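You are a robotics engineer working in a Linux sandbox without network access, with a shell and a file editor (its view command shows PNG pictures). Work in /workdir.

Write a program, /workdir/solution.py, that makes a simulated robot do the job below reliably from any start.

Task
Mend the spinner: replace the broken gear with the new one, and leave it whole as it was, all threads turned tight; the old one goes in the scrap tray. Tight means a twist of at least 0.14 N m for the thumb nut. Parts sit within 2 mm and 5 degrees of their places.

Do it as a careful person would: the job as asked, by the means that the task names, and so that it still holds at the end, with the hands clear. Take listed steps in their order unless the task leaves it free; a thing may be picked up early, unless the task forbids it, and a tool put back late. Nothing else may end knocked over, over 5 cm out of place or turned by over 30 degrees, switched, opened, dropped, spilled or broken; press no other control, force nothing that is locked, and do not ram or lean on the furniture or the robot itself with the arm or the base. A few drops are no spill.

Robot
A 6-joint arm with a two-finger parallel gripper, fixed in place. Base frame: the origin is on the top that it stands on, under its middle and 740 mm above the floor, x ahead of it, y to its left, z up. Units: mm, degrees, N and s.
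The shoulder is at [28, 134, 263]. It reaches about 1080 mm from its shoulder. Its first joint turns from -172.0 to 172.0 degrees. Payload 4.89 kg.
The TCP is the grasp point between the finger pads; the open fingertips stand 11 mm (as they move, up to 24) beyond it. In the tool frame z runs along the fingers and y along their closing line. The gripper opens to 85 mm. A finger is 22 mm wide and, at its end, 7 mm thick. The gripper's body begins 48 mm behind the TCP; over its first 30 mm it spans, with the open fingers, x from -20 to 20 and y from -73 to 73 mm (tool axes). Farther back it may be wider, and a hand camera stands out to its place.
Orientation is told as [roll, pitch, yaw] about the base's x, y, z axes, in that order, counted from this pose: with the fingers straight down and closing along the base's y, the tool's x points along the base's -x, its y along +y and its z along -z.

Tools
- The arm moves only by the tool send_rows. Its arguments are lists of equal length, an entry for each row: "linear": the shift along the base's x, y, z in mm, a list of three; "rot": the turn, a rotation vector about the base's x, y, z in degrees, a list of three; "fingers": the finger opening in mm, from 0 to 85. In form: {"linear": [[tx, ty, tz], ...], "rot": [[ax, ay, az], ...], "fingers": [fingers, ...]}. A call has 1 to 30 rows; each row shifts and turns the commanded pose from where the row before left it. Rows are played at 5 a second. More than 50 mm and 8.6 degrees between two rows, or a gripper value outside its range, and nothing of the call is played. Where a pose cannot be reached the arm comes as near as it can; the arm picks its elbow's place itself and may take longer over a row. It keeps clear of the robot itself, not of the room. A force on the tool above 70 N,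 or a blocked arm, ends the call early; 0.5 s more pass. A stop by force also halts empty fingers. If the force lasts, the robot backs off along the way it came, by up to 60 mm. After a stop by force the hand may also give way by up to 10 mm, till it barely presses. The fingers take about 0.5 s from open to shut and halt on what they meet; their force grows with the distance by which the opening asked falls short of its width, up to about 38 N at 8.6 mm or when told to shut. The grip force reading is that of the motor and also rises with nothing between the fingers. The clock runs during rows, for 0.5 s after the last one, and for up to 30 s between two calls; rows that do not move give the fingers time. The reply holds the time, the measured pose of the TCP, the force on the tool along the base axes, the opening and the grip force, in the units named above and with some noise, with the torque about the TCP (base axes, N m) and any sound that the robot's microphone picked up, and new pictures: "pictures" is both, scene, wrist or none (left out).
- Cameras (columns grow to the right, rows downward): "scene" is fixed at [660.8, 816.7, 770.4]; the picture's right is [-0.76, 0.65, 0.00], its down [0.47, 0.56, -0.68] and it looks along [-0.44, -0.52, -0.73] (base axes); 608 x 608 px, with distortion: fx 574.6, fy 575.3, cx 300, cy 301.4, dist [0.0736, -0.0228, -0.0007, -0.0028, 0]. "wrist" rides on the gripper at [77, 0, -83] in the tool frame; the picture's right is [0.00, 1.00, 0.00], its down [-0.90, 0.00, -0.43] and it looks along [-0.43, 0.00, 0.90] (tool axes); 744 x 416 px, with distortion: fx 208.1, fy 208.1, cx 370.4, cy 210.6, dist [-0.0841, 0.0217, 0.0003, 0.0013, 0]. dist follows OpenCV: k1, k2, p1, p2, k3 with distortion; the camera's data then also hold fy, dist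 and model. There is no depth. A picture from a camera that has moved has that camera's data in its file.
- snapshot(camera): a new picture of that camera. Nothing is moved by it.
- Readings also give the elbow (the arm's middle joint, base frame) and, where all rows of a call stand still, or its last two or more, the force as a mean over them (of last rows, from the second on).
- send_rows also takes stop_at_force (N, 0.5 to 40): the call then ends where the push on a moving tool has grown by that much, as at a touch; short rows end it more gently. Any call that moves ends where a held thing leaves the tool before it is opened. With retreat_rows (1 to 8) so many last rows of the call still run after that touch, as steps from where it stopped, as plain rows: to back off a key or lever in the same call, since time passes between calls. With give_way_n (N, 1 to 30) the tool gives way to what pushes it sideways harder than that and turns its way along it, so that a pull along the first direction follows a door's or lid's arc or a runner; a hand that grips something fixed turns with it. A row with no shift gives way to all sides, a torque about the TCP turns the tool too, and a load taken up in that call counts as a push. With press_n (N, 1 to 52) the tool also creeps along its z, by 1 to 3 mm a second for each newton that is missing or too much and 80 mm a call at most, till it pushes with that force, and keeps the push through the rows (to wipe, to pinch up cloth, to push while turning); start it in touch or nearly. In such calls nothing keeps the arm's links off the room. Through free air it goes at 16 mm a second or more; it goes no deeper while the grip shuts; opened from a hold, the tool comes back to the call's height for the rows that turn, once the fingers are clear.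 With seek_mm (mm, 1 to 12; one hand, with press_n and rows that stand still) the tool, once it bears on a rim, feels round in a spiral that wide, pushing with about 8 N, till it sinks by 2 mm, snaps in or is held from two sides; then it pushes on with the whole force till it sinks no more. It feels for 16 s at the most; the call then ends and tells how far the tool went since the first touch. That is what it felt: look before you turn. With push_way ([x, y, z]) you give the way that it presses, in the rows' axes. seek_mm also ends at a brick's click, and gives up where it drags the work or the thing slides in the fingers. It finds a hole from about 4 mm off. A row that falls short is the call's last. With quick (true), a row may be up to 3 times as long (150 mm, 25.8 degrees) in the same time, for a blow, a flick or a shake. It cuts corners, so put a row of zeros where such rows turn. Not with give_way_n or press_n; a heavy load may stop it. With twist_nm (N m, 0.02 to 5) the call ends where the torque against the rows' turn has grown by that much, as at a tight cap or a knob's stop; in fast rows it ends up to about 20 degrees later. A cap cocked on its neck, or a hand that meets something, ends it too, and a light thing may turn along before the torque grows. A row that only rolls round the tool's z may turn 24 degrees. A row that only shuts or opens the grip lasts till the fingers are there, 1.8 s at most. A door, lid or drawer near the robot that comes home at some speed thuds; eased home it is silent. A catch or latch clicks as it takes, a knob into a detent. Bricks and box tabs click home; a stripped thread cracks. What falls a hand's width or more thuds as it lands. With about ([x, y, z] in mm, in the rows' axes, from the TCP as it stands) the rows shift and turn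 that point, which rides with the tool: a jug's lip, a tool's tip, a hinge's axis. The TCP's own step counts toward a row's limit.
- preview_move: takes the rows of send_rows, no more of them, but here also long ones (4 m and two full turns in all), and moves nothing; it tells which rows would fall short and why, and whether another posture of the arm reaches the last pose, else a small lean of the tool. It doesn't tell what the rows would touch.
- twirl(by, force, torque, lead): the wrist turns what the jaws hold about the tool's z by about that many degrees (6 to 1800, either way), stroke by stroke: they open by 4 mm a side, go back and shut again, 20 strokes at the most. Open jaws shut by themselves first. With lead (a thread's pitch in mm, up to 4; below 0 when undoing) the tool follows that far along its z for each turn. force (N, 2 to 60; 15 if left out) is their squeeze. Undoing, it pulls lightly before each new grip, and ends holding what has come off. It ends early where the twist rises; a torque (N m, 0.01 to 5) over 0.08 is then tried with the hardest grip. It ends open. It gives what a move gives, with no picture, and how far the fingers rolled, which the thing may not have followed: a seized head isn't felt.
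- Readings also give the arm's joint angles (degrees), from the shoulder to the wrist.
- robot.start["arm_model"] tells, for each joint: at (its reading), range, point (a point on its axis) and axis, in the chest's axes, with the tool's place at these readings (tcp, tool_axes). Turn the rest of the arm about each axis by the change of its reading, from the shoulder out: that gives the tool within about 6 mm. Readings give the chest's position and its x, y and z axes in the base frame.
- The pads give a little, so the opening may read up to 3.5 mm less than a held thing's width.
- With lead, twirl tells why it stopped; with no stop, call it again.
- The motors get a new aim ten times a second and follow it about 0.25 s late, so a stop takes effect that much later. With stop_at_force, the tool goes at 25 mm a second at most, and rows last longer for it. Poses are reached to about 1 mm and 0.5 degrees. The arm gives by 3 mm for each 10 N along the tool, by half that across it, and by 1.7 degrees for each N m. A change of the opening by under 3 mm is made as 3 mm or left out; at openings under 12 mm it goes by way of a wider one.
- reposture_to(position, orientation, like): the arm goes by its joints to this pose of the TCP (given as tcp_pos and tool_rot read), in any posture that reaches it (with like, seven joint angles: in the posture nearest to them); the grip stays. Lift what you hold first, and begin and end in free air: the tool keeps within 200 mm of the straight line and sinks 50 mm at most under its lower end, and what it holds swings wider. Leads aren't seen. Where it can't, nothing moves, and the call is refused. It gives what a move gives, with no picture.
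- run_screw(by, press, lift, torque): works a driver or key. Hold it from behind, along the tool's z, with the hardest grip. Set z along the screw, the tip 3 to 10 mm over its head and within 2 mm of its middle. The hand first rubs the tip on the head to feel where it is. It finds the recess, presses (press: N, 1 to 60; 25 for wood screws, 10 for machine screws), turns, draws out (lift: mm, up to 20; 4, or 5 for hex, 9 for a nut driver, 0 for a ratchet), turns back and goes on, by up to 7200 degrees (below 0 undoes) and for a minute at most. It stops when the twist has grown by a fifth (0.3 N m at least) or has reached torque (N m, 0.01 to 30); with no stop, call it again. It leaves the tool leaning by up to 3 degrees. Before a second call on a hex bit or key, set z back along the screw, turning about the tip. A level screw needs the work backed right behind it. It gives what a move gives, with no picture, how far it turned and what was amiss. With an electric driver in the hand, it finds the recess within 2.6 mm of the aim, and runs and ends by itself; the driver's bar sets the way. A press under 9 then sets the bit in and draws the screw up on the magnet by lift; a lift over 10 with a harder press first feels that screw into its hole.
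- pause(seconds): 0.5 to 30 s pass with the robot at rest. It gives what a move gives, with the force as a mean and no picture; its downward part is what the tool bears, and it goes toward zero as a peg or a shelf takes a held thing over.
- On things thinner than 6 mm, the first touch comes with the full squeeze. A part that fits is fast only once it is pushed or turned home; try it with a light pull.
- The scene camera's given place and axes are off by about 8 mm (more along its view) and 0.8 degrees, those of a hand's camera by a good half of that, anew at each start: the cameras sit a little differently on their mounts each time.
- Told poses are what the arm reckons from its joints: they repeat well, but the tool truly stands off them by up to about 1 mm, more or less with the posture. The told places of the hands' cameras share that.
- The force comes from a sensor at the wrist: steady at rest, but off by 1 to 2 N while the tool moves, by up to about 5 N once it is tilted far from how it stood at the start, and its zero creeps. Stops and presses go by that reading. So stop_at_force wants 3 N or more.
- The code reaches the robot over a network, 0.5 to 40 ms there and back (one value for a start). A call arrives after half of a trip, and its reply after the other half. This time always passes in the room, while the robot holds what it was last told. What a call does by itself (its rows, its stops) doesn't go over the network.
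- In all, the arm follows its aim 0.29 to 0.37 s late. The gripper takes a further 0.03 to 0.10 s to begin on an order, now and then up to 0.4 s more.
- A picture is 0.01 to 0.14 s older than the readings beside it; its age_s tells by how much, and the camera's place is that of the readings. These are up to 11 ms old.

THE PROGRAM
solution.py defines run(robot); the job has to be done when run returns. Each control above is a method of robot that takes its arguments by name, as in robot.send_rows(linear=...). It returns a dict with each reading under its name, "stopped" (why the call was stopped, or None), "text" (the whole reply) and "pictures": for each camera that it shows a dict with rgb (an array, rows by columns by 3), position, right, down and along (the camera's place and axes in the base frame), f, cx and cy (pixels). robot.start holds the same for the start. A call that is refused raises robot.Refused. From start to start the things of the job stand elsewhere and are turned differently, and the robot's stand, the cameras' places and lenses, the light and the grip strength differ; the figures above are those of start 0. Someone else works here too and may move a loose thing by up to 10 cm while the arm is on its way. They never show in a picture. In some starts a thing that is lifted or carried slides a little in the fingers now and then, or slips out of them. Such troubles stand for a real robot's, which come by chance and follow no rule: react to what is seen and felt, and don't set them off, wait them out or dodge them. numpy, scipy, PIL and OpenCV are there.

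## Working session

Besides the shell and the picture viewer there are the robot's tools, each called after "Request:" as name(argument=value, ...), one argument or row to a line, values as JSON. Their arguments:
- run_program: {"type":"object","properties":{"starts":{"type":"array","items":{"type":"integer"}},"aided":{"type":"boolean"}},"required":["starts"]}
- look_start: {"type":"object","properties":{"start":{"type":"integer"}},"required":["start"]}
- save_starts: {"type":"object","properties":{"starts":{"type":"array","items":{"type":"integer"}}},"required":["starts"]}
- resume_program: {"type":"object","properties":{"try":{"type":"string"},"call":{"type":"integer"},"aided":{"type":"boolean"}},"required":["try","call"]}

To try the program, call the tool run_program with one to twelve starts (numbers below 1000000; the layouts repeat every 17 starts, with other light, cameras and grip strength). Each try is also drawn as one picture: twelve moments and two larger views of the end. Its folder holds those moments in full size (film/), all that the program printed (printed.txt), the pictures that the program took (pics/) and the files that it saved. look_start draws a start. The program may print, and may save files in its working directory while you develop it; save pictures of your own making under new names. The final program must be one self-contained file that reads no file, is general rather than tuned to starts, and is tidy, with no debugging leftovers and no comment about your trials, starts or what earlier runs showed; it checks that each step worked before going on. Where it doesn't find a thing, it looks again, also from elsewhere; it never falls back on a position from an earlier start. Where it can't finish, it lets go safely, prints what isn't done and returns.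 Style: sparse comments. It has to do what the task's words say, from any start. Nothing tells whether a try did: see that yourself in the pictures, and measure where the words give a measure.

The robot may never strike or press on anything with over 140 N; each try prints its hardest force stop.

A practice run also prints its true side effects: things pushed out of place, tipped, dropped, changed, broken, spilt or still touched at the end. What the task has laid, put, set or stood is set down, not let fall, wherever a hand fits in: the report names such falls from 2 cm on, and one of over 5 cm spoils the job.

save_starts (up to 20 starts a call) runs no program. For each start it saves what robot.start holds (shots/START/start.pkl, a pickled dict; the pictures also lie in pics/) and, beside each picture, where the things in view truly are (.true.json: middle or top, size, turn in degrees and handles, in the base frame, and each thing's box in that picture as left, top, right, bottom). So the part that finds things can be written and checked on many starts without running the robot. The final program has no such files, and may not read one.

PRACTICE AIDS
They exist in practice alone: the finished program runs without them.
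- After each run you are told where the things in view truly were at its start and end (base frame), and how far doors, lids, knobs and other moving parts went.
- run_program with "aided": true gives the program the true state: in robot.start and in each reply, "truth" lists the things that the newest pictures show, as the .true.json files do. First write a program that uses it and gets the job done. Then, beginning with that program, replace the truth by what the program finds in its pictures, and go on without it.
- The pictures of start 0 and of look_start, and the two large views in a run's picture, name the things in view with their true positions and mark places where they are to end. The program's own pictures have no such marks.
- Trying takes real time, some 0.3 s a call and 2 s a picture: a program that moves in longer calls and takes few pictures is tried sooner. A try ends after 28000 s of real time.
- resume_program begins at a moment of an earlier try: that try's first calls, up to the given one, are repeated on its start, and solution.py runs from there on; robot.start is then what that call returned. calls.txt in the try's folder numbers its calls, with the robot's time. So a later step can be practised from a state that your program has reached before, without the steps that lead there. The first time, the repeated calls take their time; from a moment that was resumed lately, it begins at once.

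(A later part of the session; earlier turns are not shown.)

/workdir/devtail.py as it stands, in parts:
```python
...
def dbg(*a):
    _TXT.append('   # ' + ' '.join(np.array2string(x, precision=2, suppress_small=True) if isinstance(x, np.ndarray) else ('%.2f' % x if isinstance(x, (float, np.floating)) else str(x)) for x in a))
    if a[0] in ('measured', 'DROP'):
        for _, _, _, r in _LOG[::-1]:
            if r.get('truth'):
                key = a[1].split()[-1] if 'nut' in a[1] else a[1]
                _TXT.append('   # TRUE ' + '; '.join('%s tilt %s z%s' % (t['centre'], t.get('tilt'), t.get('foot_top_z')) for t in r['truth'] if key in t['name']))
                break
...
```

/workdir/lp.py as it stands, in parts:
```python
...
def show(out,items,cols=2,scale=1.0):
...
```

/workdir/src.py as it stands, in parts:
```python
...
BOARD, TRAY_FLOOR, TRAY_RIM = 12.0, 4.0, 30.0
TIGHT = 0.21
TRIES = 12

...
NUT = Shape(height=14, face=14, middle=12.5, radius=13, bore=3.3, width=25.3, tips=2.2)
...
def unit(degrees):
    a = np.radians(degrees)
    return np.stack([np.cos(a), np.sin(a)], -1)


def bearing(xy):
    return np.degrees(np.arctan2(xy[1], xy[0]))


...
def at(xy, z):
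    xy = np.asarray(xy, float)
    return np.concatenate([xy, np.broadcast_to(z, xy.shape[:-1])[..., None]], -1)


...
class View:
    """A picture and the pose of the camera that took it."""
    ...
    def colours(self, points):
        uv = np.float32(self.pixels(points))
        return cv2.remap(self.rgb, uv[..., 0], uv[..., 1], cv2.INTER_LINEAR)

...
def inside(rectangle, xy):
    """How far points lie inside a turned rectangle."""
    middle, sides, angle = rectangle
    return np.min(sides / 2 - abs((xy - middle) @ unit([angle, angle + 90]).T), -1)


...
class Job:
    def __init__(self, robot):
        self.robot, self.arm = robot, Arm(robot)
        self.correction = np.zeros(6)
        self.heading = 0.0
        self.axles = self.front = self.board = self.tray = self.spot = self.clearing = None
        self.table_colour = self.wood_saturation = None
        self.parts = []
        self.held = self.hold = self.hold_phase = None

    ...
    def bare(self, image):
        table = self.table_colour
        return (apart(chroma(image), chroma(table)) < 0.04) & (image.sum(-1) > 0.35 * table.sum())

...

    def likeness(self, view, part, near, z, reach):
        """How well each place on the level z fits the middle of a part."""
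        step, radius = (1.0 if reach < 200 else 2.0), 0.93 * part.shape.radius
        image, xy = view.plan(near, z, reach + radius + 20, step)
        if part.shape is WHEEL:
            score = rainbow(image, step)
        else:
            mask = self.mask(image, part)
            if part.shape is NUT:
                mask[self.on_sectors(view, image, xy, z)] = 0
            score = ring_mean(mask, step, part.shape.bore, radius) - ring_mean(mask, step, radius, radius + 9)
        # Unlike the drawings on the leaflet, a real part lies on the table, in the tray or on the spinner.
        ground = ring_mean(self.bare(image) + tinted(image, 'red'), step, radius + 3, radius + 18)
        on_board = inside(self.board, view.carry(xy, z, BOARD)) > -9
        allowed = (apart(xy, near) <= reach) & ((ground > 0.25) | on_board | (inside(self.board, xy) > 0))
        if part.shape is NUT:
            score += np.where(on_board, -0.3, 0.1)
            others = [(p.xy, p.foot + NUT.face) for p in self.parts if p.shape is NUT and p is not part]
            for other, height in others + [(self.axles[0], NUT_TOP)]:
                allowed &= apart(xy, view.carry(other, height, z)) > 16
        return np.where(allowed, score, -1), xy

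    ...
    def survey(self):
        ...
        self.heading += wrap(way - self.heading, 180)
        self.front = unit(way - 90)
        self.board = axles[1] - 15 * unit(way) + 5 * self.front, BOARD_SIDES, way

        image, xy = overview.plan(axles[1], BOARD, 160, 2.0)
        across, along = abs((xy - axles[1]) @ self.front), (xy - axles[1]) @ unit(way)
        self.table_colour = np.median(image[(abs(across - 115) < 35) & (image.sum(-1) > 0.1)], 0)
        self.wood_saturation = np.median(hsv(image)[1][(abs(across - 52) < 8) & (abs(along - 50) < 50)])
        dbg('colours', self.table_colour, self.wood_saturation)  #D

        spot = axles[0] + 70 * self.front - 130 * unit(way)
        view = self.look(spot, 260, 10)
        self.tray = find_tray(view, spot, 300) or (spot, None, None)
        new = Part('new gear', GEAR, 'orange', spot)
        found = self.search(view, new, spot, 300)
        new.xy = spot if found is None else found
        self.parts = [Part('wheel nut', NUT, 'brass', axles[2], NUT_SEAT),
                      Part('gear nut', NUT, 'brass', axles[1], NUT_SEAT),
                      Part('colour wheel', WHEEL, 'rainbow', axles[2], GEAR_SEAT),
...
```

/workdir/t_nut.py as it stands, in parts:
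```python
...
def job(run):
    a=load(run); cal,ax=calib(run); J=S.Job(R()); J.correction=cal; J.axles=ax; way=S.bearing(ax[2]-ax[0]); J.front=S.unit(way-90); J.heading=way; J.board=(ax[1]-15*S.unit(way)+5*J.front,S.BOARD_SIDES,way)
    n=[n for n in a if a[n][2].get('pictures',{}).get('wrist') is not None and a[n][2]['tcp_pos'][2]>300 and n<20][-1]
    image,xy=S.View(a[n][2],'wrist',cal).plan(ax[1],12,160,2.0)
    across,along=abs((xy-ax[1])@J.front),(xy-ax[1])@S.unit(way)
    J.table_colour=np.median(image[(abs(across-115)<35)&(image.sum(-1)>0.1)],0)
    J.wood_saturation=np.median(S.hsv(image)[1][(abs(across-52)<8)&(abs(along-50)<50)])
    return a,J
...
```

```bash
cd /workdir && sed -n 840,1240p src.py; cat build.py
```

```text
        if hole is None:
            self.miss(part)
        part.xy = self.spot = hole
        self.note_hold(part)

    def shift(self, part, grip):
        """Moves a part that lies awkwardly to the chosen spot."""
        arm, pose = self.arm, grip.pose(part)
        self.travel(at(pose[:2], max(TRAVEL, pose[2] + 35)), grip.yaw, grip.lean)
        if arm.sink(pose[2], 4, slow=14):
            part.blocked.append(grip.yaw)
            if arm.position[2] - pose[2] > part.shape.play - 4:
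                self.miss(part)
            arm.play([[0, 0, 1]])
        arm.fingers(SHUT)
        if arm.width < SHUT + 2.5:
            self.miss(part)
        self.note_hold(part)
        part.astray = True
        arm.go(at(arm.aim[:2], self.level(part.shape.carry)), pace=8)
        righting = 0 if part.shape is NUT else -min(part.tilt, 25) * np.cos(np.radians(grip.yaw - part.tilt_way))
        self.park(grip.lean + righting)

    def take_off(self, part):
        return self.unscrew(part) if part.shape is NUT else self.lift_off(part)

    def pick(self, part):
        """Gets a part into the upright hand, by way of a clear place if it lies awkwardly."""
        self.arm.opening = OPEN
        for _ in range(8):
            view = self.measure(part) if part.astray else None
            if self.on_axle(part):
                return self.take_off(part)
            view = view or self.locate(part)
            grip = self.stance(part, view)
            if not (part.foot or part.tilt or grip.lean or grip.shift or len(part.blocked) > 1):
                self.hover(part, grip)
                if not part.tilt:
                    return self.take(part, view, grip)
            if part.shape is NUT and part.tilt >= 90:
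                self.right_nut(part, grip)
            else:
                self.find_spot(part.shape)
                self.shift(part, grip)
        raise Trouble('the %s could not be taken' % part.name)

    def carry_over(self, xy, foot, yaw=None, lean=0.0, **options):
        yaw = self.heading if yaw is None else yaw
        top = at(xy, foot + self.held.shape.height)
        self.travel(top - attitude(yaw, lean).apply(self.hold), yaw, lean, **options)
        self.still_held()

    def set_down(self, floor):
        """Lowers the held part till it stands, and lets go if that is at the floor, allowing for a slide."""
        part = self.held
        touched = self.arm.sink(self.level(floor - 8), slow=13)
        self.still_held()
        dbg('set down', touched, self.foot())  #D
        if not touched or self.foot() > floor + part.shape.play + min(part.tilt, 45) / 5:
            return False
        self.let_go(self.top()[:2], floor)
        return True

    def let_go(self, xy, foot):
        part = self.held
        self.arm.release()
        part.xy, part.foot, part.tilt, self.held = xy, foot, 0.0, None
        self.arm.rise(TRAVEL, pictures='wrist')

    def park(self, lean=0.0):
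        """Stands the held part on the table."""
        part = self.held
        for _ in range(3):
            if self.spot is None:
                self.find_spot(part.shape)
            self.carry_over(self.spot, 35, lean=lean)
            if self.set_down(0):
                return
            self.spot = None
        raise Trouble('the %s could not be set down' % part.name)

    def lose(self):
        part, top = self.held, self.top()
        part.xy, part.foot, part.astray, self.held = top[:2], 0.0, True, None

    def clear_hand(self):
        """Gets the hand empty, open and clear."""
        if self.held:
            self.still_held()
            self.park(self.arm.lean)
        self.arm.release()
        self.arm.rise(max(TRAVEL, self.arm.aim[2]))

    def give_up(self):
        """Puts down what is held, right below if no place can be found for it."""
        try:
            self.clear_hand()
        except Exception:
            if self.held and self.arm.width > SHUT + 2.5:
                with suppress(Lost):
                    self.arm.sink(self.level(-2))
            self.held = None
            self.arm.release()
            self.arm.play([[0, 0, 15]] * 6, stop_at_force=15)

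    # ---- nuts

    def right_nut(self, nut, grip):
        """Brings a nut that is upside down or on its side to open ground or, once there, turns it further up."""
        askew = wrap(nut.tilt_way - self.heading, 180) if nut.tilt == 90 else 0
        if self.clearing is not None and apart(nut.xy, self.clearing) < 35 and not nut.foot and abs(askew) < 25:
            self.quarter_turn(nut, self.heading + askew)
        else:
            self.find_spot(NUT, (140,), (-40, -100, 20, 80), (TURNING_LEAN, -TURNING_LEAN))
            self.clearing = self.spot
            self.shift(nut, grip)

    def quarter_turn(self, nut, yaw):
        """Grips a nut's head with the hand leant one way, and sets it down with the hand leant the other."""
        arm, lean = self.arm, TURNING_LEAN
        if nut.tilt == 180 or unit(yaw) @ unit(nut.tilt_way) < 0:
            lean = -lean
        head = at(nut.xy, (NUT.height - BOSS) / 2 if nut.tilt == 180 else NUT.width / 2)
        depth, clearance = 2.5, 1.5
        cos, sin = unit(TURNING_LEAN)
        across = np.sign(lean) * ((head[2] - clearance - depth * cos) / sin - FINGER_HALF)
        pose = head + attitude(yaw, lean).apply([across, 0, FINGERTIP - depth])
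        self.travel(at(pose[:2], TRAVEL), yaw, 0)
        arm.go(pose + [0, 0, 40], yaw, lean)
        nut.astray = True
        if arm.sink(pose[2], 4, slow=5):
            arm.play([[0, 0, 1]])
        if not self.shut_on(nut):
            self.miss(nut)
        self.note_hold(nut)
        arm.rise(pose[2] + 22)
        arm.go(arm.aim, yaw, -lean)
        self.still_held()
        arm.sink(pose[2] - 4, 4, slow=12)
        self.let_go(self.top()[:2], 0.0)

    def regrip_nut(self, nut, wrist):
        """Grips a nut on its stud with the wrist joint turned to this angle. Gives the idle twist."""
        arm = self.arm
        if arm.opening != OPEN:
            arm.release()
        arm.roll(arm.wrist - wrist, still=0)
        arm.go(Grip().pose(nut), arm.yaw + arm.wrist - wrist, 0)
        idle = arm.twist
        if not self.shut_on(nut):
            self.miss(nut)
        return idle

    def unscrew(self, nut):
        arm = self.arm
        pose = Grip().pose(nut)
        self.travel(pose + [0, 0, 28])
        if arm.sink(pose[2], slow=2):
            raise Trouble('the %s is blocked' % nut.name)
        for _ in range(14):
            self.regrip_nut(nut, WRIST_RANGE)
            arm.play([[0, 0, 0.9]], still=0)
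            arm.roll(2 * WRIST_RANGE)
            nut.foot = min(nut.foot + 2 * WRIST_RANGE / 360, THREAD_START)
            if nut.foot > THREAD_START - 1.5:
                self.note_hold(nut)
                if not arm.play([[0, 0, 1.5]] * 8, stop_at_force=6):
                    arm.rise(self.level(NUT.carry))
                    arm.roll(self.heading - arm.yaw)
                    return
                self.held = None
        raise Trouble('the %s does not come off' % nut.name)

    def start_nut(self, nut, axle):
        """Sets the held nut on the first thread of its stud."""
        arm = self.arm
        self.carry_over(axle, NUT.carry, pictures='wrist')
        for _ in range(3):
            self.check_hold()
            arm.centre(axle, self.hold)
            arm.sink(self.level(THREAD_START - 3), slow=11)
            if self.foot() > THREAD_START + 2:
                arm.play(press_n=8, seek_mm=4)
            self.still_held()
            dbg('nut at', self.foot(), self.top()[:2] - axle)  #D
            if abs(self.foot() - THREAD_START) < 2 and apart(self.top()[:2], axle) < 3:
                nut.xy, nut.foot, self.held = axle, NUT_SEAT + 1, None
                return
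            arm.rise(self.level(STUD_TOP + 10), pictures='wrist')
        raise Trouble('the %s does not find its stud' % nut.name)

    def tighten(self, nut):
        """Runs a started nut down and turns it tight. Gives how far it turned."""
        arm = self.arm
        turned = 0.0
        for _ in range(14):
            before = arm.yaw
            firm = arm.roll(arm.wrist - WRIST_RANGE, 23 if turned < 1700 else 12, press_n=4, twist_nm=0.1)
            turned += before - arm.yaw
            idle = self.regrip_nut(nut, np.clip(arm.wrist, -90, 90) if firm else -WRIST_RANGE)
            twists = []
            for _ in range(30 if firm else 0):
                arm.roll(-1.5, still=2)
                twists.append(arm.twist - idle)
                if twists[-1] > TIGHT + 0.08 or sum(twists[-3:]) > 3 * TIGHT:
                    dbg('tight', turned, np.array(twists))  #D
                    arm.release()
                    arm.rise(TRAVEL - 20)
                    return turned
        raise Trouble('the %s does not get tight' % nut.name)

    # ---- gears

    def lift_off(self, part):
        """Draws a gear off its axle."""
        arm = self.arm
        part.phase = marks(self.look(part.xy, ahead=0), part.shape, part.xy, part.foot)[0]
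        pose = Grip().pose(part)
        self.travel(at(part.xy, max(pose[2] + 30, STUD_TOP + 36)))
        if arm.sink(pose[2], slow=2) or not self.shut_on(part):
            self.miss(part)
        self.note_hold(part)
        arm.go(at(arm.aim[:2], self.level(part.shape.carry)), pace=8)

    def slide_on(self, part, axle, clash):
        """Works the held gear down its axle and into mesh; at the height `clash` it would stand on teeth."""
        arm = self.arm
        arm.centre(axle, self.hold)
        idle = arm.force
        swings = [15, -8, -15, 8]
        if not arm.sink(self.level(NUT_SEAT - 6), 6, slow=10):
            arm.sink(self.level(GEAR_SEAT - 2.5), 8, slow=4)
        for _ in range(7):
            self.still_held()
            foot = self.foot()
            dbg('mount', foot, self.top()[:2] - axle, 'F', arm.force - idle)  #D
            if foot < GEAR_SEAT + 1.3:
                return
            if foot > NUT_SEAT - 2:
                arm.play(press_n=8, seek_mm=4)
                continue
            if abs(foot - clash) < 2.5 and swings:
                arm.play([[0, 0, 2.5]])
                arm.roll(swings.pop(0), 5)
            else:
                arm.play([at(np.clip(0.15 * (arm.force - idle)[:2], -1, 1), 0)])
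            arm.sink(self.level(GEAR_SEAT - 2.5), 8, slow=8)
        # Below this it may be seated already, having slid in the fingers.
        if self.foot() > GEAR_SEAT + 18:
            raise Trouble('the %s does not go down its axle' % part.name)

    # ---- the steps

    def remove(self, part):
        """Gets a part off the spinner and onto the table."""
        self.arm.opening = OPEN
        view = self.measure(part) if part.astray else None
        if part.foot or (part.tilt and part.shape is not NUT):
            self.find_spot(part.shape)
            if self.on_axle(part):
                self.take_off(part)
                self.park()
            else:
                self.shift(part, self.stance(part, view))

    def scrap(self, gear):
        view = self.look_at_tray()
        if gear.astray and self.in_tray(view, gear):
            return
        self.spot = None
        self.pick(gear)
        for _ in range(3):
            self.carry_over(self.tray[0], TRAY_RIM + 20, pictures='wrist')
            if self.tray_below() and self.set_down(TRAY_FLOOR):
                gear.astray = True
                if self.in_tray(self.look_at_tray(), gear):
                    return
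                break
            self.look_at_tray()
        raise Trouble('the %s is not in the tray' % gear.name)

    def tray_below(self):
        """Whether the part of the tray that shows beside the held gear is where it was."""
        image, xy = self.wrist_view().plan(self.tray[0], TRAY_RIM, 110, 2.0)
        behind = (self.tray[0] - xy) @ unit(self.arm.yaw)
        red = tinted(image, 'red') > 0
        shown = (behind > 34) & (behind < 100) & (red | self.bare(image))
        expected, red = shown & (inside(self.tray, xy) > 0), shown & red
        dbg('tray below', np.sum(expected & red) / np.sum(expected | red))  #D
        return np.sum(expected & red) > 0.65 * np.sum(expected | red)

    def in_tray(self, view, gear):
        found = self.search(view, gear, self.tray[0], 60)
        if found is None or inside(self.tray, found) < 32:
            return False
        gear.xy, gear.foot = found, TRAY_FLOOR
        return True

    def mount(self, part, axle, phase, clash):
        self.pick(part)
        yaw = self.heading + wrap(phase - self.hold_phase - self.heading, 360 / part.shape.marks)
        self.carry_over(axle, part.shape.carry, yaw, pictures='wrist')
        self.check_hold()
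        self.slide_on(part, axle, clash)
        self.let_go(axle, GEAR_SEAT)
        if height_on_axle(self.wrist_view(), part.shape, axle) > GEAR_SEAT + 4:
            part.astray = True
            raise Trouble('the %s is not seated' % part.name)

    def fasten(self, nut, axle):
        self.pick(nut)
        self.start_nut(nut, axle)
        turned = self.tighten(nut)
        nut.foot = NUT_SEAT
        if turned < 360 * (THREAD_START - NUT_SEAT - 1.5):
            raise Trouble('the %s got tight too early' % nut.name)

    def steps(self):
        yield 'find the spinner', self.survey, ()
        wheel_nut, gear_nut, wheel, old, new = self.parts
        _, gear_axle, wheel_axle = self.axles
        gear_phase, wheel_phase = old.phase, wheel.phase
        yield 'take off the wheel nut', self.remove, (wheel_nut,)
        yield 'take off the gear nut', self.remove, (gear_nut,)
        yield 'take off the colour wheel', self.remove, (wheel,)
        yield 'put the broken gear in the tray', self.scrap, (old,)
        yield 'mount the new gear', self.mount, (new, gear_axle, gear_phase, 21.5)
        yield 'mount the colour wheel', self.mount, (wheel, wheel_axle, wheel_phase, 29.5)
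        yield 'tighten the gear nut', self.fasten, (gear_nut, gear_axle)
        yield 'tighten the wheel nut', self.fasten, (wheel_nut, wheel_axle)

    def persist(self, step, arguments):
        for attempt in range(TRIES):
            try:
                if attempt:
                    self.clear_hand()
                return step(*arguments)
            except Exception as trouble:
                dbg('TROUBLE', trouble, '' if isinstance(trouble, Trouble) else traceback.format_exc())  #D
                if self.held and isinstance(trouble, Lost):
                    self.lose()
                if attempt == TRIES - 1:
                    raise Trouble(trouble)


def run(robot):
    job = Job(robot)
    for name, step, arguments in job.steps():
        dbg('STEP', name)  #D
        try:
            job.persist(step, arguments)
        except Trouble as trouble:
            job.give_up()
            print('Not done: %s (%s), nor the steps after it.' % (name, trouble))
            return
    job.arm.rise(220)
    print('The spinner is mended.')
import sys
src=open('/workdir/src.py').read()
if 'final' in sys.argv:
    out=''.join(l for l in src.splitlines(True) if not l.rstrip().endswith('#D'))
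else:
    out=src+open('/workdir/devtail.py').read()
    if 'stress' in sys.argv:
        out+="\nSEED=0; PER_PART=1; TOTAL=3; P_OVER=0.4; P_ELSE=0.1; WHICH=['wheel nut','gear nut','colour wheel','broken gear','new gear']\n"+'\n'.join(sys.argv[sys.argv.index('stress')+1:])+open('/workdir/stress.py').read()
compile(out,'solution.py','exec')
open('/workdir/solution.py','w').write(out)
print(len(out.splitlines()),'lines')
```

```bash
cd /workdir && python3 build.py && cat t_nut.py && cat t_nut2.py && cat lp.py && ls runs | sed 's/_start.*//' | sort | uniq -c
```

```text
1233 lines
from t_col import *
import sys
S.dbg=lambda *a:None
class R: start={'tcp_pos':[0,0,0],'tool_rot':[0,0,0]}
def job(run):
    a=load(run); cal,ax=calib(run); J=S.Job(R()); J.correction=cal; J.axles=ax; way=S.bearing(ax[2]-ax[0]); J.front=S.unit(way-90); J.heading=way; J.board=(ax[1]-15*S.unit(way)+5*J.front,S.BOARD_SIDES,way)
    n=[n for n in a if a[n][2].get('pictures',{}).get('wrist') is not None and a[n][2]['tcp_pos'][2]>300 and n<20][-1]
    image,xy=S.View(a[n][2],'wrist',cal).plan(ax[1],12,160,2.0)
    across,along=abs((xy-ax[1])@J.front),(xy-ax[1])@S.unit(way)
    J.table_colour=np.median(image[(abs(across-115)<35)&(image.sum(-1)>0.1)],0)
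    J.wood_saturation=np.median(S.hsv(image)[1][(abs(across-52)<8)&(abs(along-50)<50)])
    return a,J
def one(run):
    a,J=job(run); nut=S.Part('n',S.NUT,'brass',J.axles[1]); TP=[];FP=[];SZ={0:[],180:[]}
    for n in a:
        r=a[n][2]
        if r.get('pictures',{}).get('wrist') is None or r['tcp_pos'][2]<120 or n>450 or n<12 or r['gripper_width']<35 or not any('wheel' in t['name'] and S.apart(np.array(t['centre'][:2]),J.axles[2])<3 for t in r['truth']): continue
        v=S.View(r,'wrist',J.correction); near=v.place[:2]+20*S.unit(r['tool_rot'][2]); reach=130 if r['tcp_pos'][2]<150 else 180 if r['tcp_pos'][2]<300 else 340
        sc,xy=J.likeness(v,nut,near,14,reach); fp=sc.copy()
        for t in r['truth']:
            if t['name']=='thumb nut':
                c=np.array(t['centre']); p=v.carry(c[:2],c[2]+5,14); d=S.apart(xy,p); fp[d<22]=-1
                if S.apart(c[:2],J.axles[0])>5 and S.apart(p,near)<45 and r['gripper_width']>35:
                    TP.append((sc[d<8].max(),n))
                    if r['tcp_pos'][2]<140 and c[2]<50 and S.apart(p,near)<18:
                        h,sz=S.find_hole(v,c[:2],c[2]+7,3.3,4); SZ.setdefault(t['tilt'],[]).append(sz or 0)
        p,s=S.best(fp,xy); FP.append((s,n,tuple(np.round([(p-J.axles[1])@S.unit(J.heading),(p-J.axles[1])@J.front]).tolist())))
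    return '%s wood %.2f TP min %s FP max %s sizes %s'%(run[4:],J.wood_saturation,[(round(float(x),2),n) for x,n in sorted(TP)[:2]],[(round(float(x),2),n,p) for x,n,p in sorted(FP)[-2:]],{k:(round(float(min(x)),2),round(float(max(x)),2)) for k,x in SZ.items() if x})
if __name__=='__main__':
    from multiprocessing import Pool
    for l in Pool(6).map(one,sorted(r[5:] for r in glob.glob(sys.argv[1]))): print(l)
from t_nut import *
def one(run):
    a,J=job(run); nut=S.Part('n',S.NUT,'brass',J.axles[1]); TP=[];FP=[]
    for n in a:
        r=a[n][2]
        if r.get('pictures',{}).get('wrist') is None or r['tcp_pos'][2]<120 or r['gripper_width']<35 or any('wheel' in t['name'] and S.apart(np.array(t['centre'][:2]),J.axles[2])>3 for t in r['truth']): continue
        v=S.View(r,'wrist',J.correction); near=v.place[:2]+20*S.unit(r['tool_rot'][2]); reach=130 if r['tcp_pos'][2]<150 else 180 if r['tcp_pos'][2]<300 else 340
        tp={};fps=[]
        for z in (14,34,54):
            sc,xy=J.likeness(v,nut,near,z,reach); fp=sc.copy()
            for k,t in enumerate(r['truth']):
                if t['name']=='thumb nut':
                    c=np.array(t['centre']); p=v.carry(c[:2],c[2]+5,z); d=S.apart(xy,p); fp[d<22]=-1
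                    if S.apart(c[:2],J.axles[0])>5 and S.apart(v.carry(c[:2],c[2]+5,14),near)<(45 if reach<200 else 200): tp[k]=max(tp.get(k,-1),sc[d<8].max())
            p,s=S.best(fp,xy); fps.append((s,n,z,tuple(np.round([(p-J.axles[1])@S.unit(J.heading),(p-J.axles[1])@J.front]).tolist())))
        TP+=[(s,n,r['truth'][k]['centre'][2],r['tcp_pos'][2]) for k,s in tp.items()]; FP.append(max(fps))
    return '%s TP min %s FP max %s'%(run[4:],[(round(float(x),2),n,z,round(h)) for x,n,z,h in sorted(TP)[:3]],[(round(float(x),2),n,z,p) for x,n,z,p in sorted(FP)[-2:]])
if __name__=='__main__':
    from multiprocessing import Pool
    for l in Pool(6).map(one,sorted(r[5:] for r in glob.glob(sys.argv[1]))): print(l)
import pickle,sys,numpy as np,cv2
def load(run): return {n:(name,kw,rep) for n,name,kw,rep in pickle.load(open('runs/%s/log.pkl'%run,'rb'))}
def show(out,items,cols=2,scale=1.0):
    ims=[]
    for im in items:
        im=np.asarray(im)
        if im.dtype!=np.uint8: im=np.uint8(np.clip(im*255,0,255))
        if im.ndim==2: im=np.dstack([im]*3)
        ims.append(cv2.resize(im[...,::-1],None,fx=scale,fy=scale,interpolation=cv2.INTER_CUBIC))
    h=max(i.shape[0] for i in ims); w=max(i.shape[1] for i in ims)
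    rows=(len(ims)+cols-1)//cols
    o=np.zeros((h*rows,w*cols,3),np.uint8)
    for k,i in enumerate(ims): o[k//cols*h:k//cols*h+i.shape[0],k%cols*w:k%cols*w+i.shape[1]]=i
    cv2.imwrite(out,o)
      1 002
      1 003
      1 004
      1 005
      1 006
      1 007
      1 008
     12 009
      2 010
      3 011
     12 012
     12 013
      1 014
      1 015
      1 016
     12 017
      1 018
     12 019
     12 025
     12 026
```

```bash
cd /workdir && cat devtail.py stress.py
```

```text
import pickle, traceback
_LOG = []; _TXT = []
def dbg(*a):
    _TXT.append('   # ' + ' '.join(np.array2string(x, precision=2, suppress_small=True) if isinstance(x, np.ndarray) else ('%.2f' % x if isinstance(x, (float, np.floating)) else str(x)) for x in a))
    if a[0] in ('measured', 'DROP'):
        for _, _, _, r in _LOG[::-1]:
            if r.get('truth'):
                key = a[1].split()[-1] if 'nut' in a[1] else a[1]
                _TXT.append('   # TRUE ' + '; '.join('%s tilt %s z%s' % (t['centre'], t.get('tilt'), t.get('foot_top_z')) for t in r['truth'] if key in t['name']))
                break
class _Rec:
    def __init__(s, r): s._r = r; s.start = r.start; s.Refused = r.Refused; s.n = 0
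    def __getattr__(s, name):
        def f(**kw):
            rep = getattr(s._r, name)(**kw); s.n += 1
            opt = {k: v for k, v in kw.items() if k not in ('linear', 'rot', 'fingers')}
            t = '%d %s' % (s.n, name[:7])
            if 'linear' in kw: t += ' n%d d%s r%s f%s' % (len(kw['linear']), np.round(np.sum(kw['linear'], 0), 1).tolist(), np.round(np.sum(kw['rot'], 0), 1).tolist(), kw['fingers'][-1])
            t += ' %s' % (opt or '')
            if 'tcp_pos' in rep: t += ' -> t%s p%s r%s F%s T%s w%s' % (rep['clock'], list(rep['tcp_pos']), list(rep['tool_rot']), list(rep.get('mean force', rep['force'])), rep['wrist_torque'][2], rep['gripper_width'])
            else: t += ' -> ' + rep['text'][:90]
            if rep['stopped']: t += ' STOP ' + rep['stopped'][:170]
            extra = [k for k in rep if k not in ('stopped', 'text', 'clock', 'tcp_pos', 'tool_rot', 'force', 'mean force', 'wrist_torque', 'gripper_width', 'gripper_force', 'joint angles', 'elbow', 'pictures', 'truth', 'chest position', 'chest axes', 'every row is in reach') and not k.startswith('joints allow')]
            if 'tcp_pos' in rep and extra: t += ' EXTRA ' + str({k: rep[k] for k in extra})[:200]
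            _TXT.append(t.replace('np.float64', ''))
            _LOG.append((s.n, name, kw, rep))
            return rep
        return f
_run = run
def run(robot):
    try: _run(_Rec(robot))
    except Exception:
        _TXT.append(traceback.format_exc()); print(traceback.format_exc()[-600:])
    open('trace.txt', 'w').write('\n'.join(_TXT) + '\n')
    pickle.dump(_LOG, open('log.pkl', 'wb'))

_jobs = []
_init = Job.__init__
def _init2(self, robot):
    _init(self, robot); _jobs.append(self)
    self.rng = np.random.default_rng(int(robot.start['pictures']['scene']['f'] * 1000) + SEED); self.drops = {}
Job.__init__ = _init2
_play = Arm.play
def _play2(self, shifts=(), turns=None, still=2, **options):
    job = _jobs[-1]; shifts = np.reshape(shifts, (-1, 3))
    if job.held and self.opening == SHUT and len(shifts) >= 3 and not (set(options) - {'pictures'}) and np.linalg.norm(shifts.sum(0)) > 25 \
            and job.drops.get(job.held.name, 0) < PER_PART and sum(job.drops.values()) < TOTAL and job.held.name in WHICH:
        k = job.rng.integers(1, len(shifts))
        p = self.aim + shifts[:k + 1].sum(0)
        over = apart(job.axles, p[:2]).min() < 70
        foot = job.foot() + shifts[:k + 1, 2].sum()
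        if job.rng.random() < (P_OVER if over else P_ELSE) and foot > job.held.foot + 25:
            job.drops[job.held.name] = job.drops.get(job.held.name, 0) + 1
            n = min(k + 2, len(shifts))
            turns = np.zeros_like(shifts) if turns is None else turns
            f = [SHUT] * k + [self.width + 6] * (n - k + 2)
            z = np.zeros((2, 3))
            self.now = self.robot.send_rows(linear=np.vstack([shifts[:n], z]).tolist(), rot=np.vstack([turns[:n], z]).tolist(), fingers=f)
            self.now = self.robot.send_rows(linear=z.tolist(), rot=z.tolist(), fingers=[SHUT] * 2, pictures='both')
            self.aim, self.aim_turn = self.position, self.turn
            dbg('DROP', job.held.name, p, 'foot', foot, [(t['name'], t.get('middle')) for t in self.now.get('truth', []) if job.held.name.split()[-1] in t['name']] if 0 else '')
            raise Lost('dropped')
    return _play(self, shifts, turns, still, **options)
Arm.play = _play2
```

```bash
cd /workdir
cat > t_leaf.py <<'E'
from t_nut import *
from lp import show
import glob
runs=sorted(r[5:] for r in glob.glob('runs/025_*'))
ims=[]
for run in runs[:12]:
    a,J=job(run)
    n=[n for n in a if a[n][2].get('pictures',{}).get('wrist') is not None and a[n][2]['tcp_pos'][2]>300 and n<20][-1]
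    v=S.View(a[n][2],'wrist',J.correction)
    al=S.unit(J.heading); 
    u,w=np.meshgrid(np.arange(-450,450,3.),np.arange(-600,260,3.))
    xy=J.axles[1]+u[...,None]*al+w[...,None]*J.front
    im=v.colours(S.at(xy,0))
    b=J.bare(im); o=im.copy(); o[b]=o[b]*0.4+np.array([0,0.6,0])
    ims+= [im,o]
show('pics/leaf.png',ims,6,1.0)
print(runs)
E
python3 t_leaf.py
```

```text
['025_start1004', '025_start1011', '025_start1019', '025_start1027', '025_start1028', '025_start1029', '025_start1047', '025_start1054', '025_start1060', '025_start1070', '025_start1071', '025_start2']
```

View /workdir/pics/leaf.png

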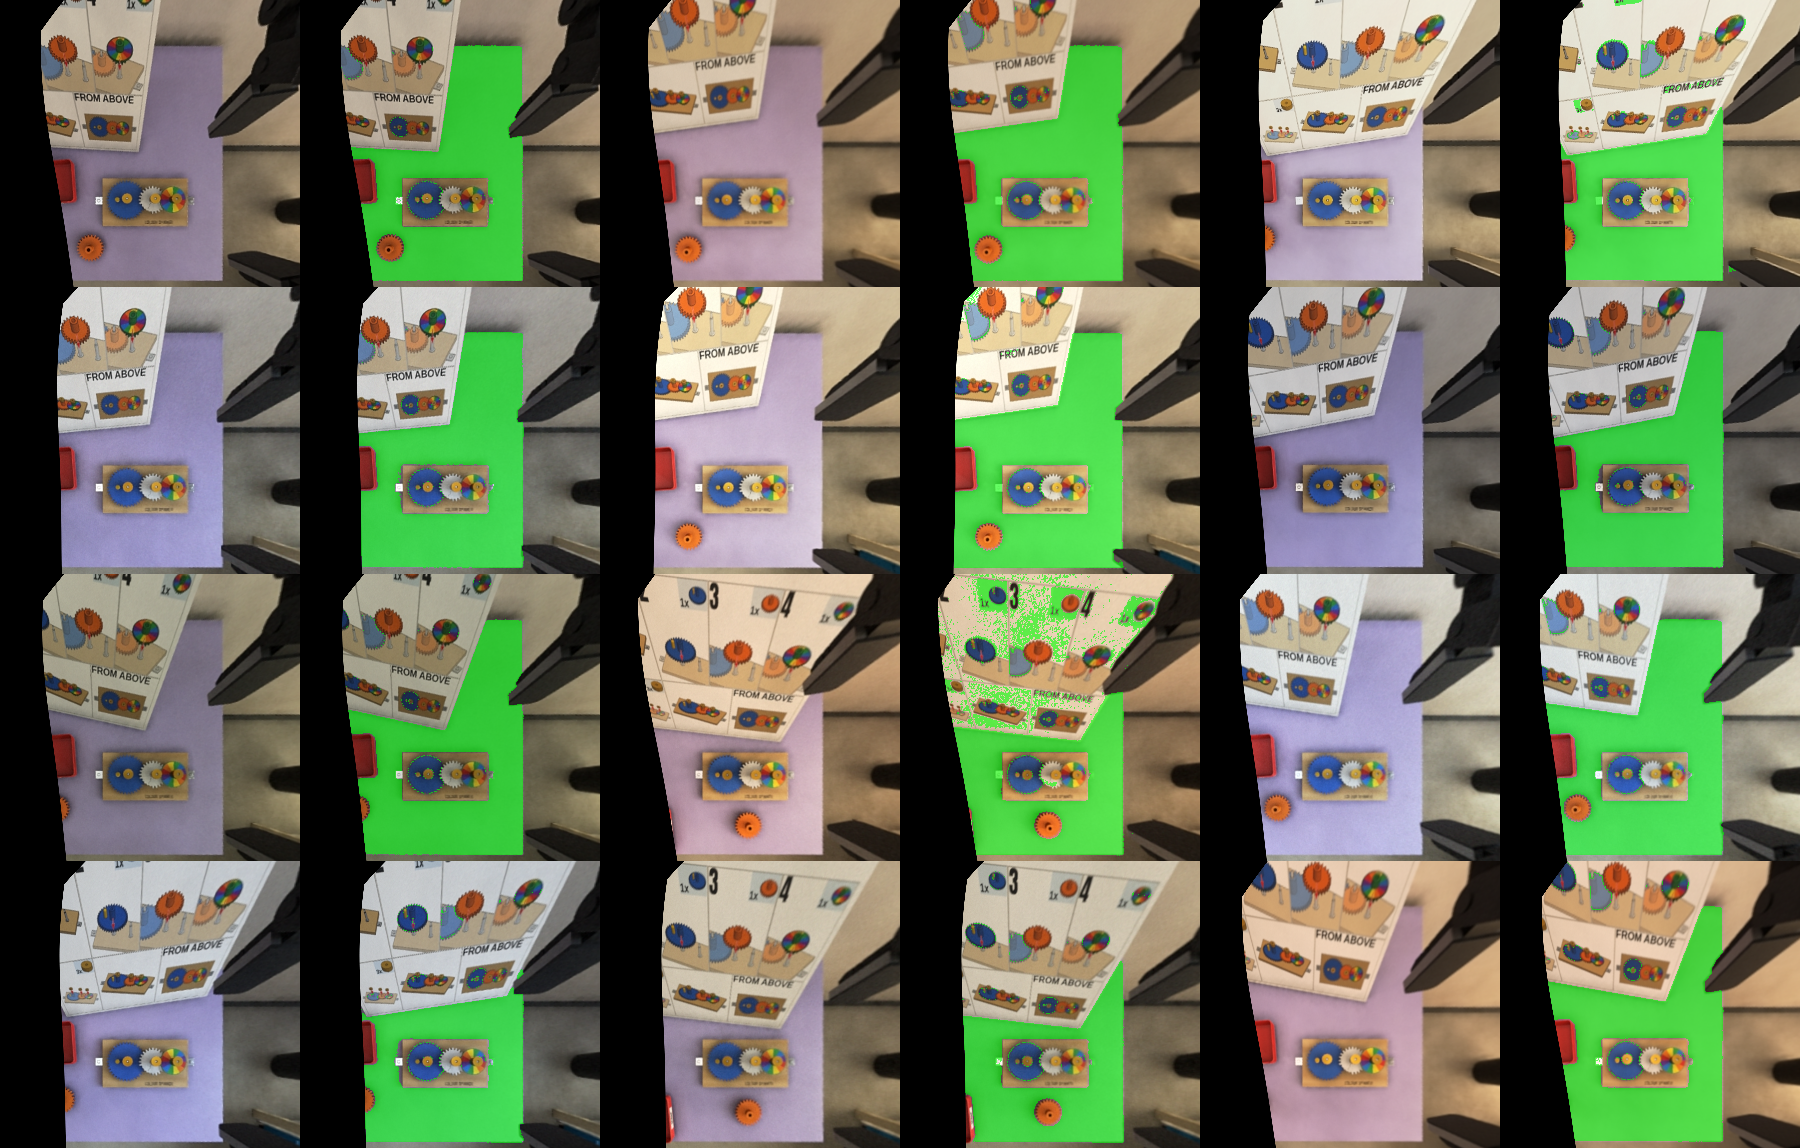

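```bash
cd /workdir && cp src.py src_v6.py && python3 - <<'E'
import re
s=open('src.py').read()
s=s.replace('''TIGHT = 0.21
''','''LEAFLET_SLOPE = 63.0
TIGHT = 0.21
''')
s=s.replace('''self.axles = self.front = self.board = self.tray = self.spot = self.clearing = None''',
'''self.axles = self.front = self.board = self.leaflet = self.tray = self.spot = self.clearing = None''')
s=s.replace('''    def likeness(self, view, part, near, z, reach):
''','''    def find_leaflet(self, view):
        """The foot of the leaflet behind the spinner: its end on the wheel's side and its way, or None."""
        way = bearing(self.front) + 90
        along, back = np.arange(-190, 200, 3.0), np.arange(85, 330, 2.0)
        xy = self.axles[1] + np.multiply.outer(along, unit(way))[:, None] - np.multiply.outer(back, self.front)
        paper = cv2.medianBlur(np.uint8(~self.bare(view.colours(at(xy, 0)))), 3)
        edge = xy[np.arange(len(along)), paper.argmax(1)]
        ways = way + np.arange(-25, 26)
        offsets = edge @ unit(ways + 90).T
        in_line = (abs(offsets[:, None] - offsets) < 3) & paper.any(1)[:, None, None]
        point, turn = np.unravel_index(np.argmax(in_line.sum(0)), offsets.shape)
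        foot = edge[in_line[:, point, turn]]
        dbg('leaflet', len(foot), foot[-1:], ways[turn])  #D
        return (foot[-1], ways[turn]) if len(foot) > 12 else None

    def on_leaflet(self, view, points):
        """Which points a view shows on the leaflet."""
        if self.leaflet is None:
            return np.zeros(points.shape[:-1], bool)
        end, way = self.leaflet
        cos, sin = unit(LEAFLET_SLOPE)
        normal = at(sin * unit(way - 90), cos)
        camera, rays = view.place - at(end, 0), points - view.place
        share = (camera @ normal) / np.maximum(-rays @ normal, 1e-3)
        return (share < 1) & ((camera + share[..., None] * rays)[..., :2] @ unit(way) < 25)

    def likeness(self, view, part, near, z, reach):
''')
s=s.replace('''        # Unlike the drawings on the leaflet, a real part lies on the table, in the tray or on the spinner.
''','''        # A real part lies on the table, in the tray or on the spinner.
''')
s=s.replace('''(inside(self.board, xy) > 0))
        if part.shape is NUT:
''','''(inside(self.board, xy) > 0))
        allowed &= ~self.on_leaflet(view, at(xy, z))
        if part.shape is NUT:
''')
s=s.replace('''        dbg('colours', self.table_colour, self.wood_saturation)  #D
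''','''        dbg('colours', self.table_colour, self.wood_saturation)  #D
        self.leaflet = self.find_leaflet(overview)
''')
open('src.py','w').write(s)
s=open('t_nut.py').read()
s=s.replace("    return a,J\n","    J.overview=S.View(a[n][2],'wrist',cal); J.leaflet=J.find_leaflet(J.overview)\n    return a,J\n")
open('t_nut.py','w').write(s)
E
python3 build.py
cat > t_leaf.py <<'E'
from t_nut import *
from lp import show
import glob
def one(run):
    a,J=job(run); ims=[]
    ns=[n for n in a if a[n][2].get('pictures',{}).get('wrist') is not None and a[n][2]['tcp_pos'][2]>150]
    for v in (J.overview, S.View(a[[n for n in ns if 240<a[n][2]['tcp_pos'][2]<280][0]][2],'wrist',J.correction)):
        al=S.unit(J.heading); 
        u,w=np.meshgrid(np.arange(-550,350,4.),np.arange(-600,260,4.))
        xy=J.axles[1]+u[...,None]*al+w[...,None]*J.front
        im=v.colours(S.at(xy,0))
        b=J.on_leaflet(v,S.at(xy,0)); o=im.copy(); o[b]=o[b]*0.6+np.array([0,0.4,0])
        ims.append(o)
    e,w=J.leaflet or (np.zeros(2),0)
    return run,np.round([(e-J.axles[1])@S.unit(J.heading),(e-J.axles[1])@J.front,w-J.heading]),ims
from multiprocessing import Pool
R=Pool(6).map(one,sorted(r[5:] for g in sys.argv[1:] for r in glob.glob(g)))
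for r in R: print(r[0],r[1])
show('pics/leaf.png',[i for r in R for i in r[2]],8,1.0)
E
python3 t_leaf.py 'runs/025_*' 'runs/017_*'
```

```text
1262 lines
017_start0 [  89. -103.   -6.]
017_start1 [ -37. -149.   -3.]
017_start10 [ -16. -135.  -12.]
017_start12 [  11. -227.    9.]
017_start14 [  17. -251.   14.]
017_start15 [  53. -165.   -8.]
017_start16 [ 170. -203.    9.]
017_start19 [  47. -181.  -10.]
017_start3 [ -34. -155.   -5.]
017_start4 [ 128. -239.    7.]
017_start6 [ -37. -179.   -7.]
017_start9 [  71. -219.   11.]
025_start1004 [ -37. -149.   -3.]
025_start1011 [  20. -249.    8.]
025_start1019 [ 167. -203.    9.]
025_start1027 [  -4. -191.    6.]
025_start1028 [  23. -253.    9.]
025_start1029 [  71. -219.   11.]
025_start1047 [ -16. -135.  -12.]
025_start1054 [  89. -105.   -6.]
025_start1060 [ -40. -179.   -8.]
025_start1070 [ 197. -203.    9.]
025_start1071 [  89. -103.   -6.]
025_start2 [  47. -185.   -9.]
```

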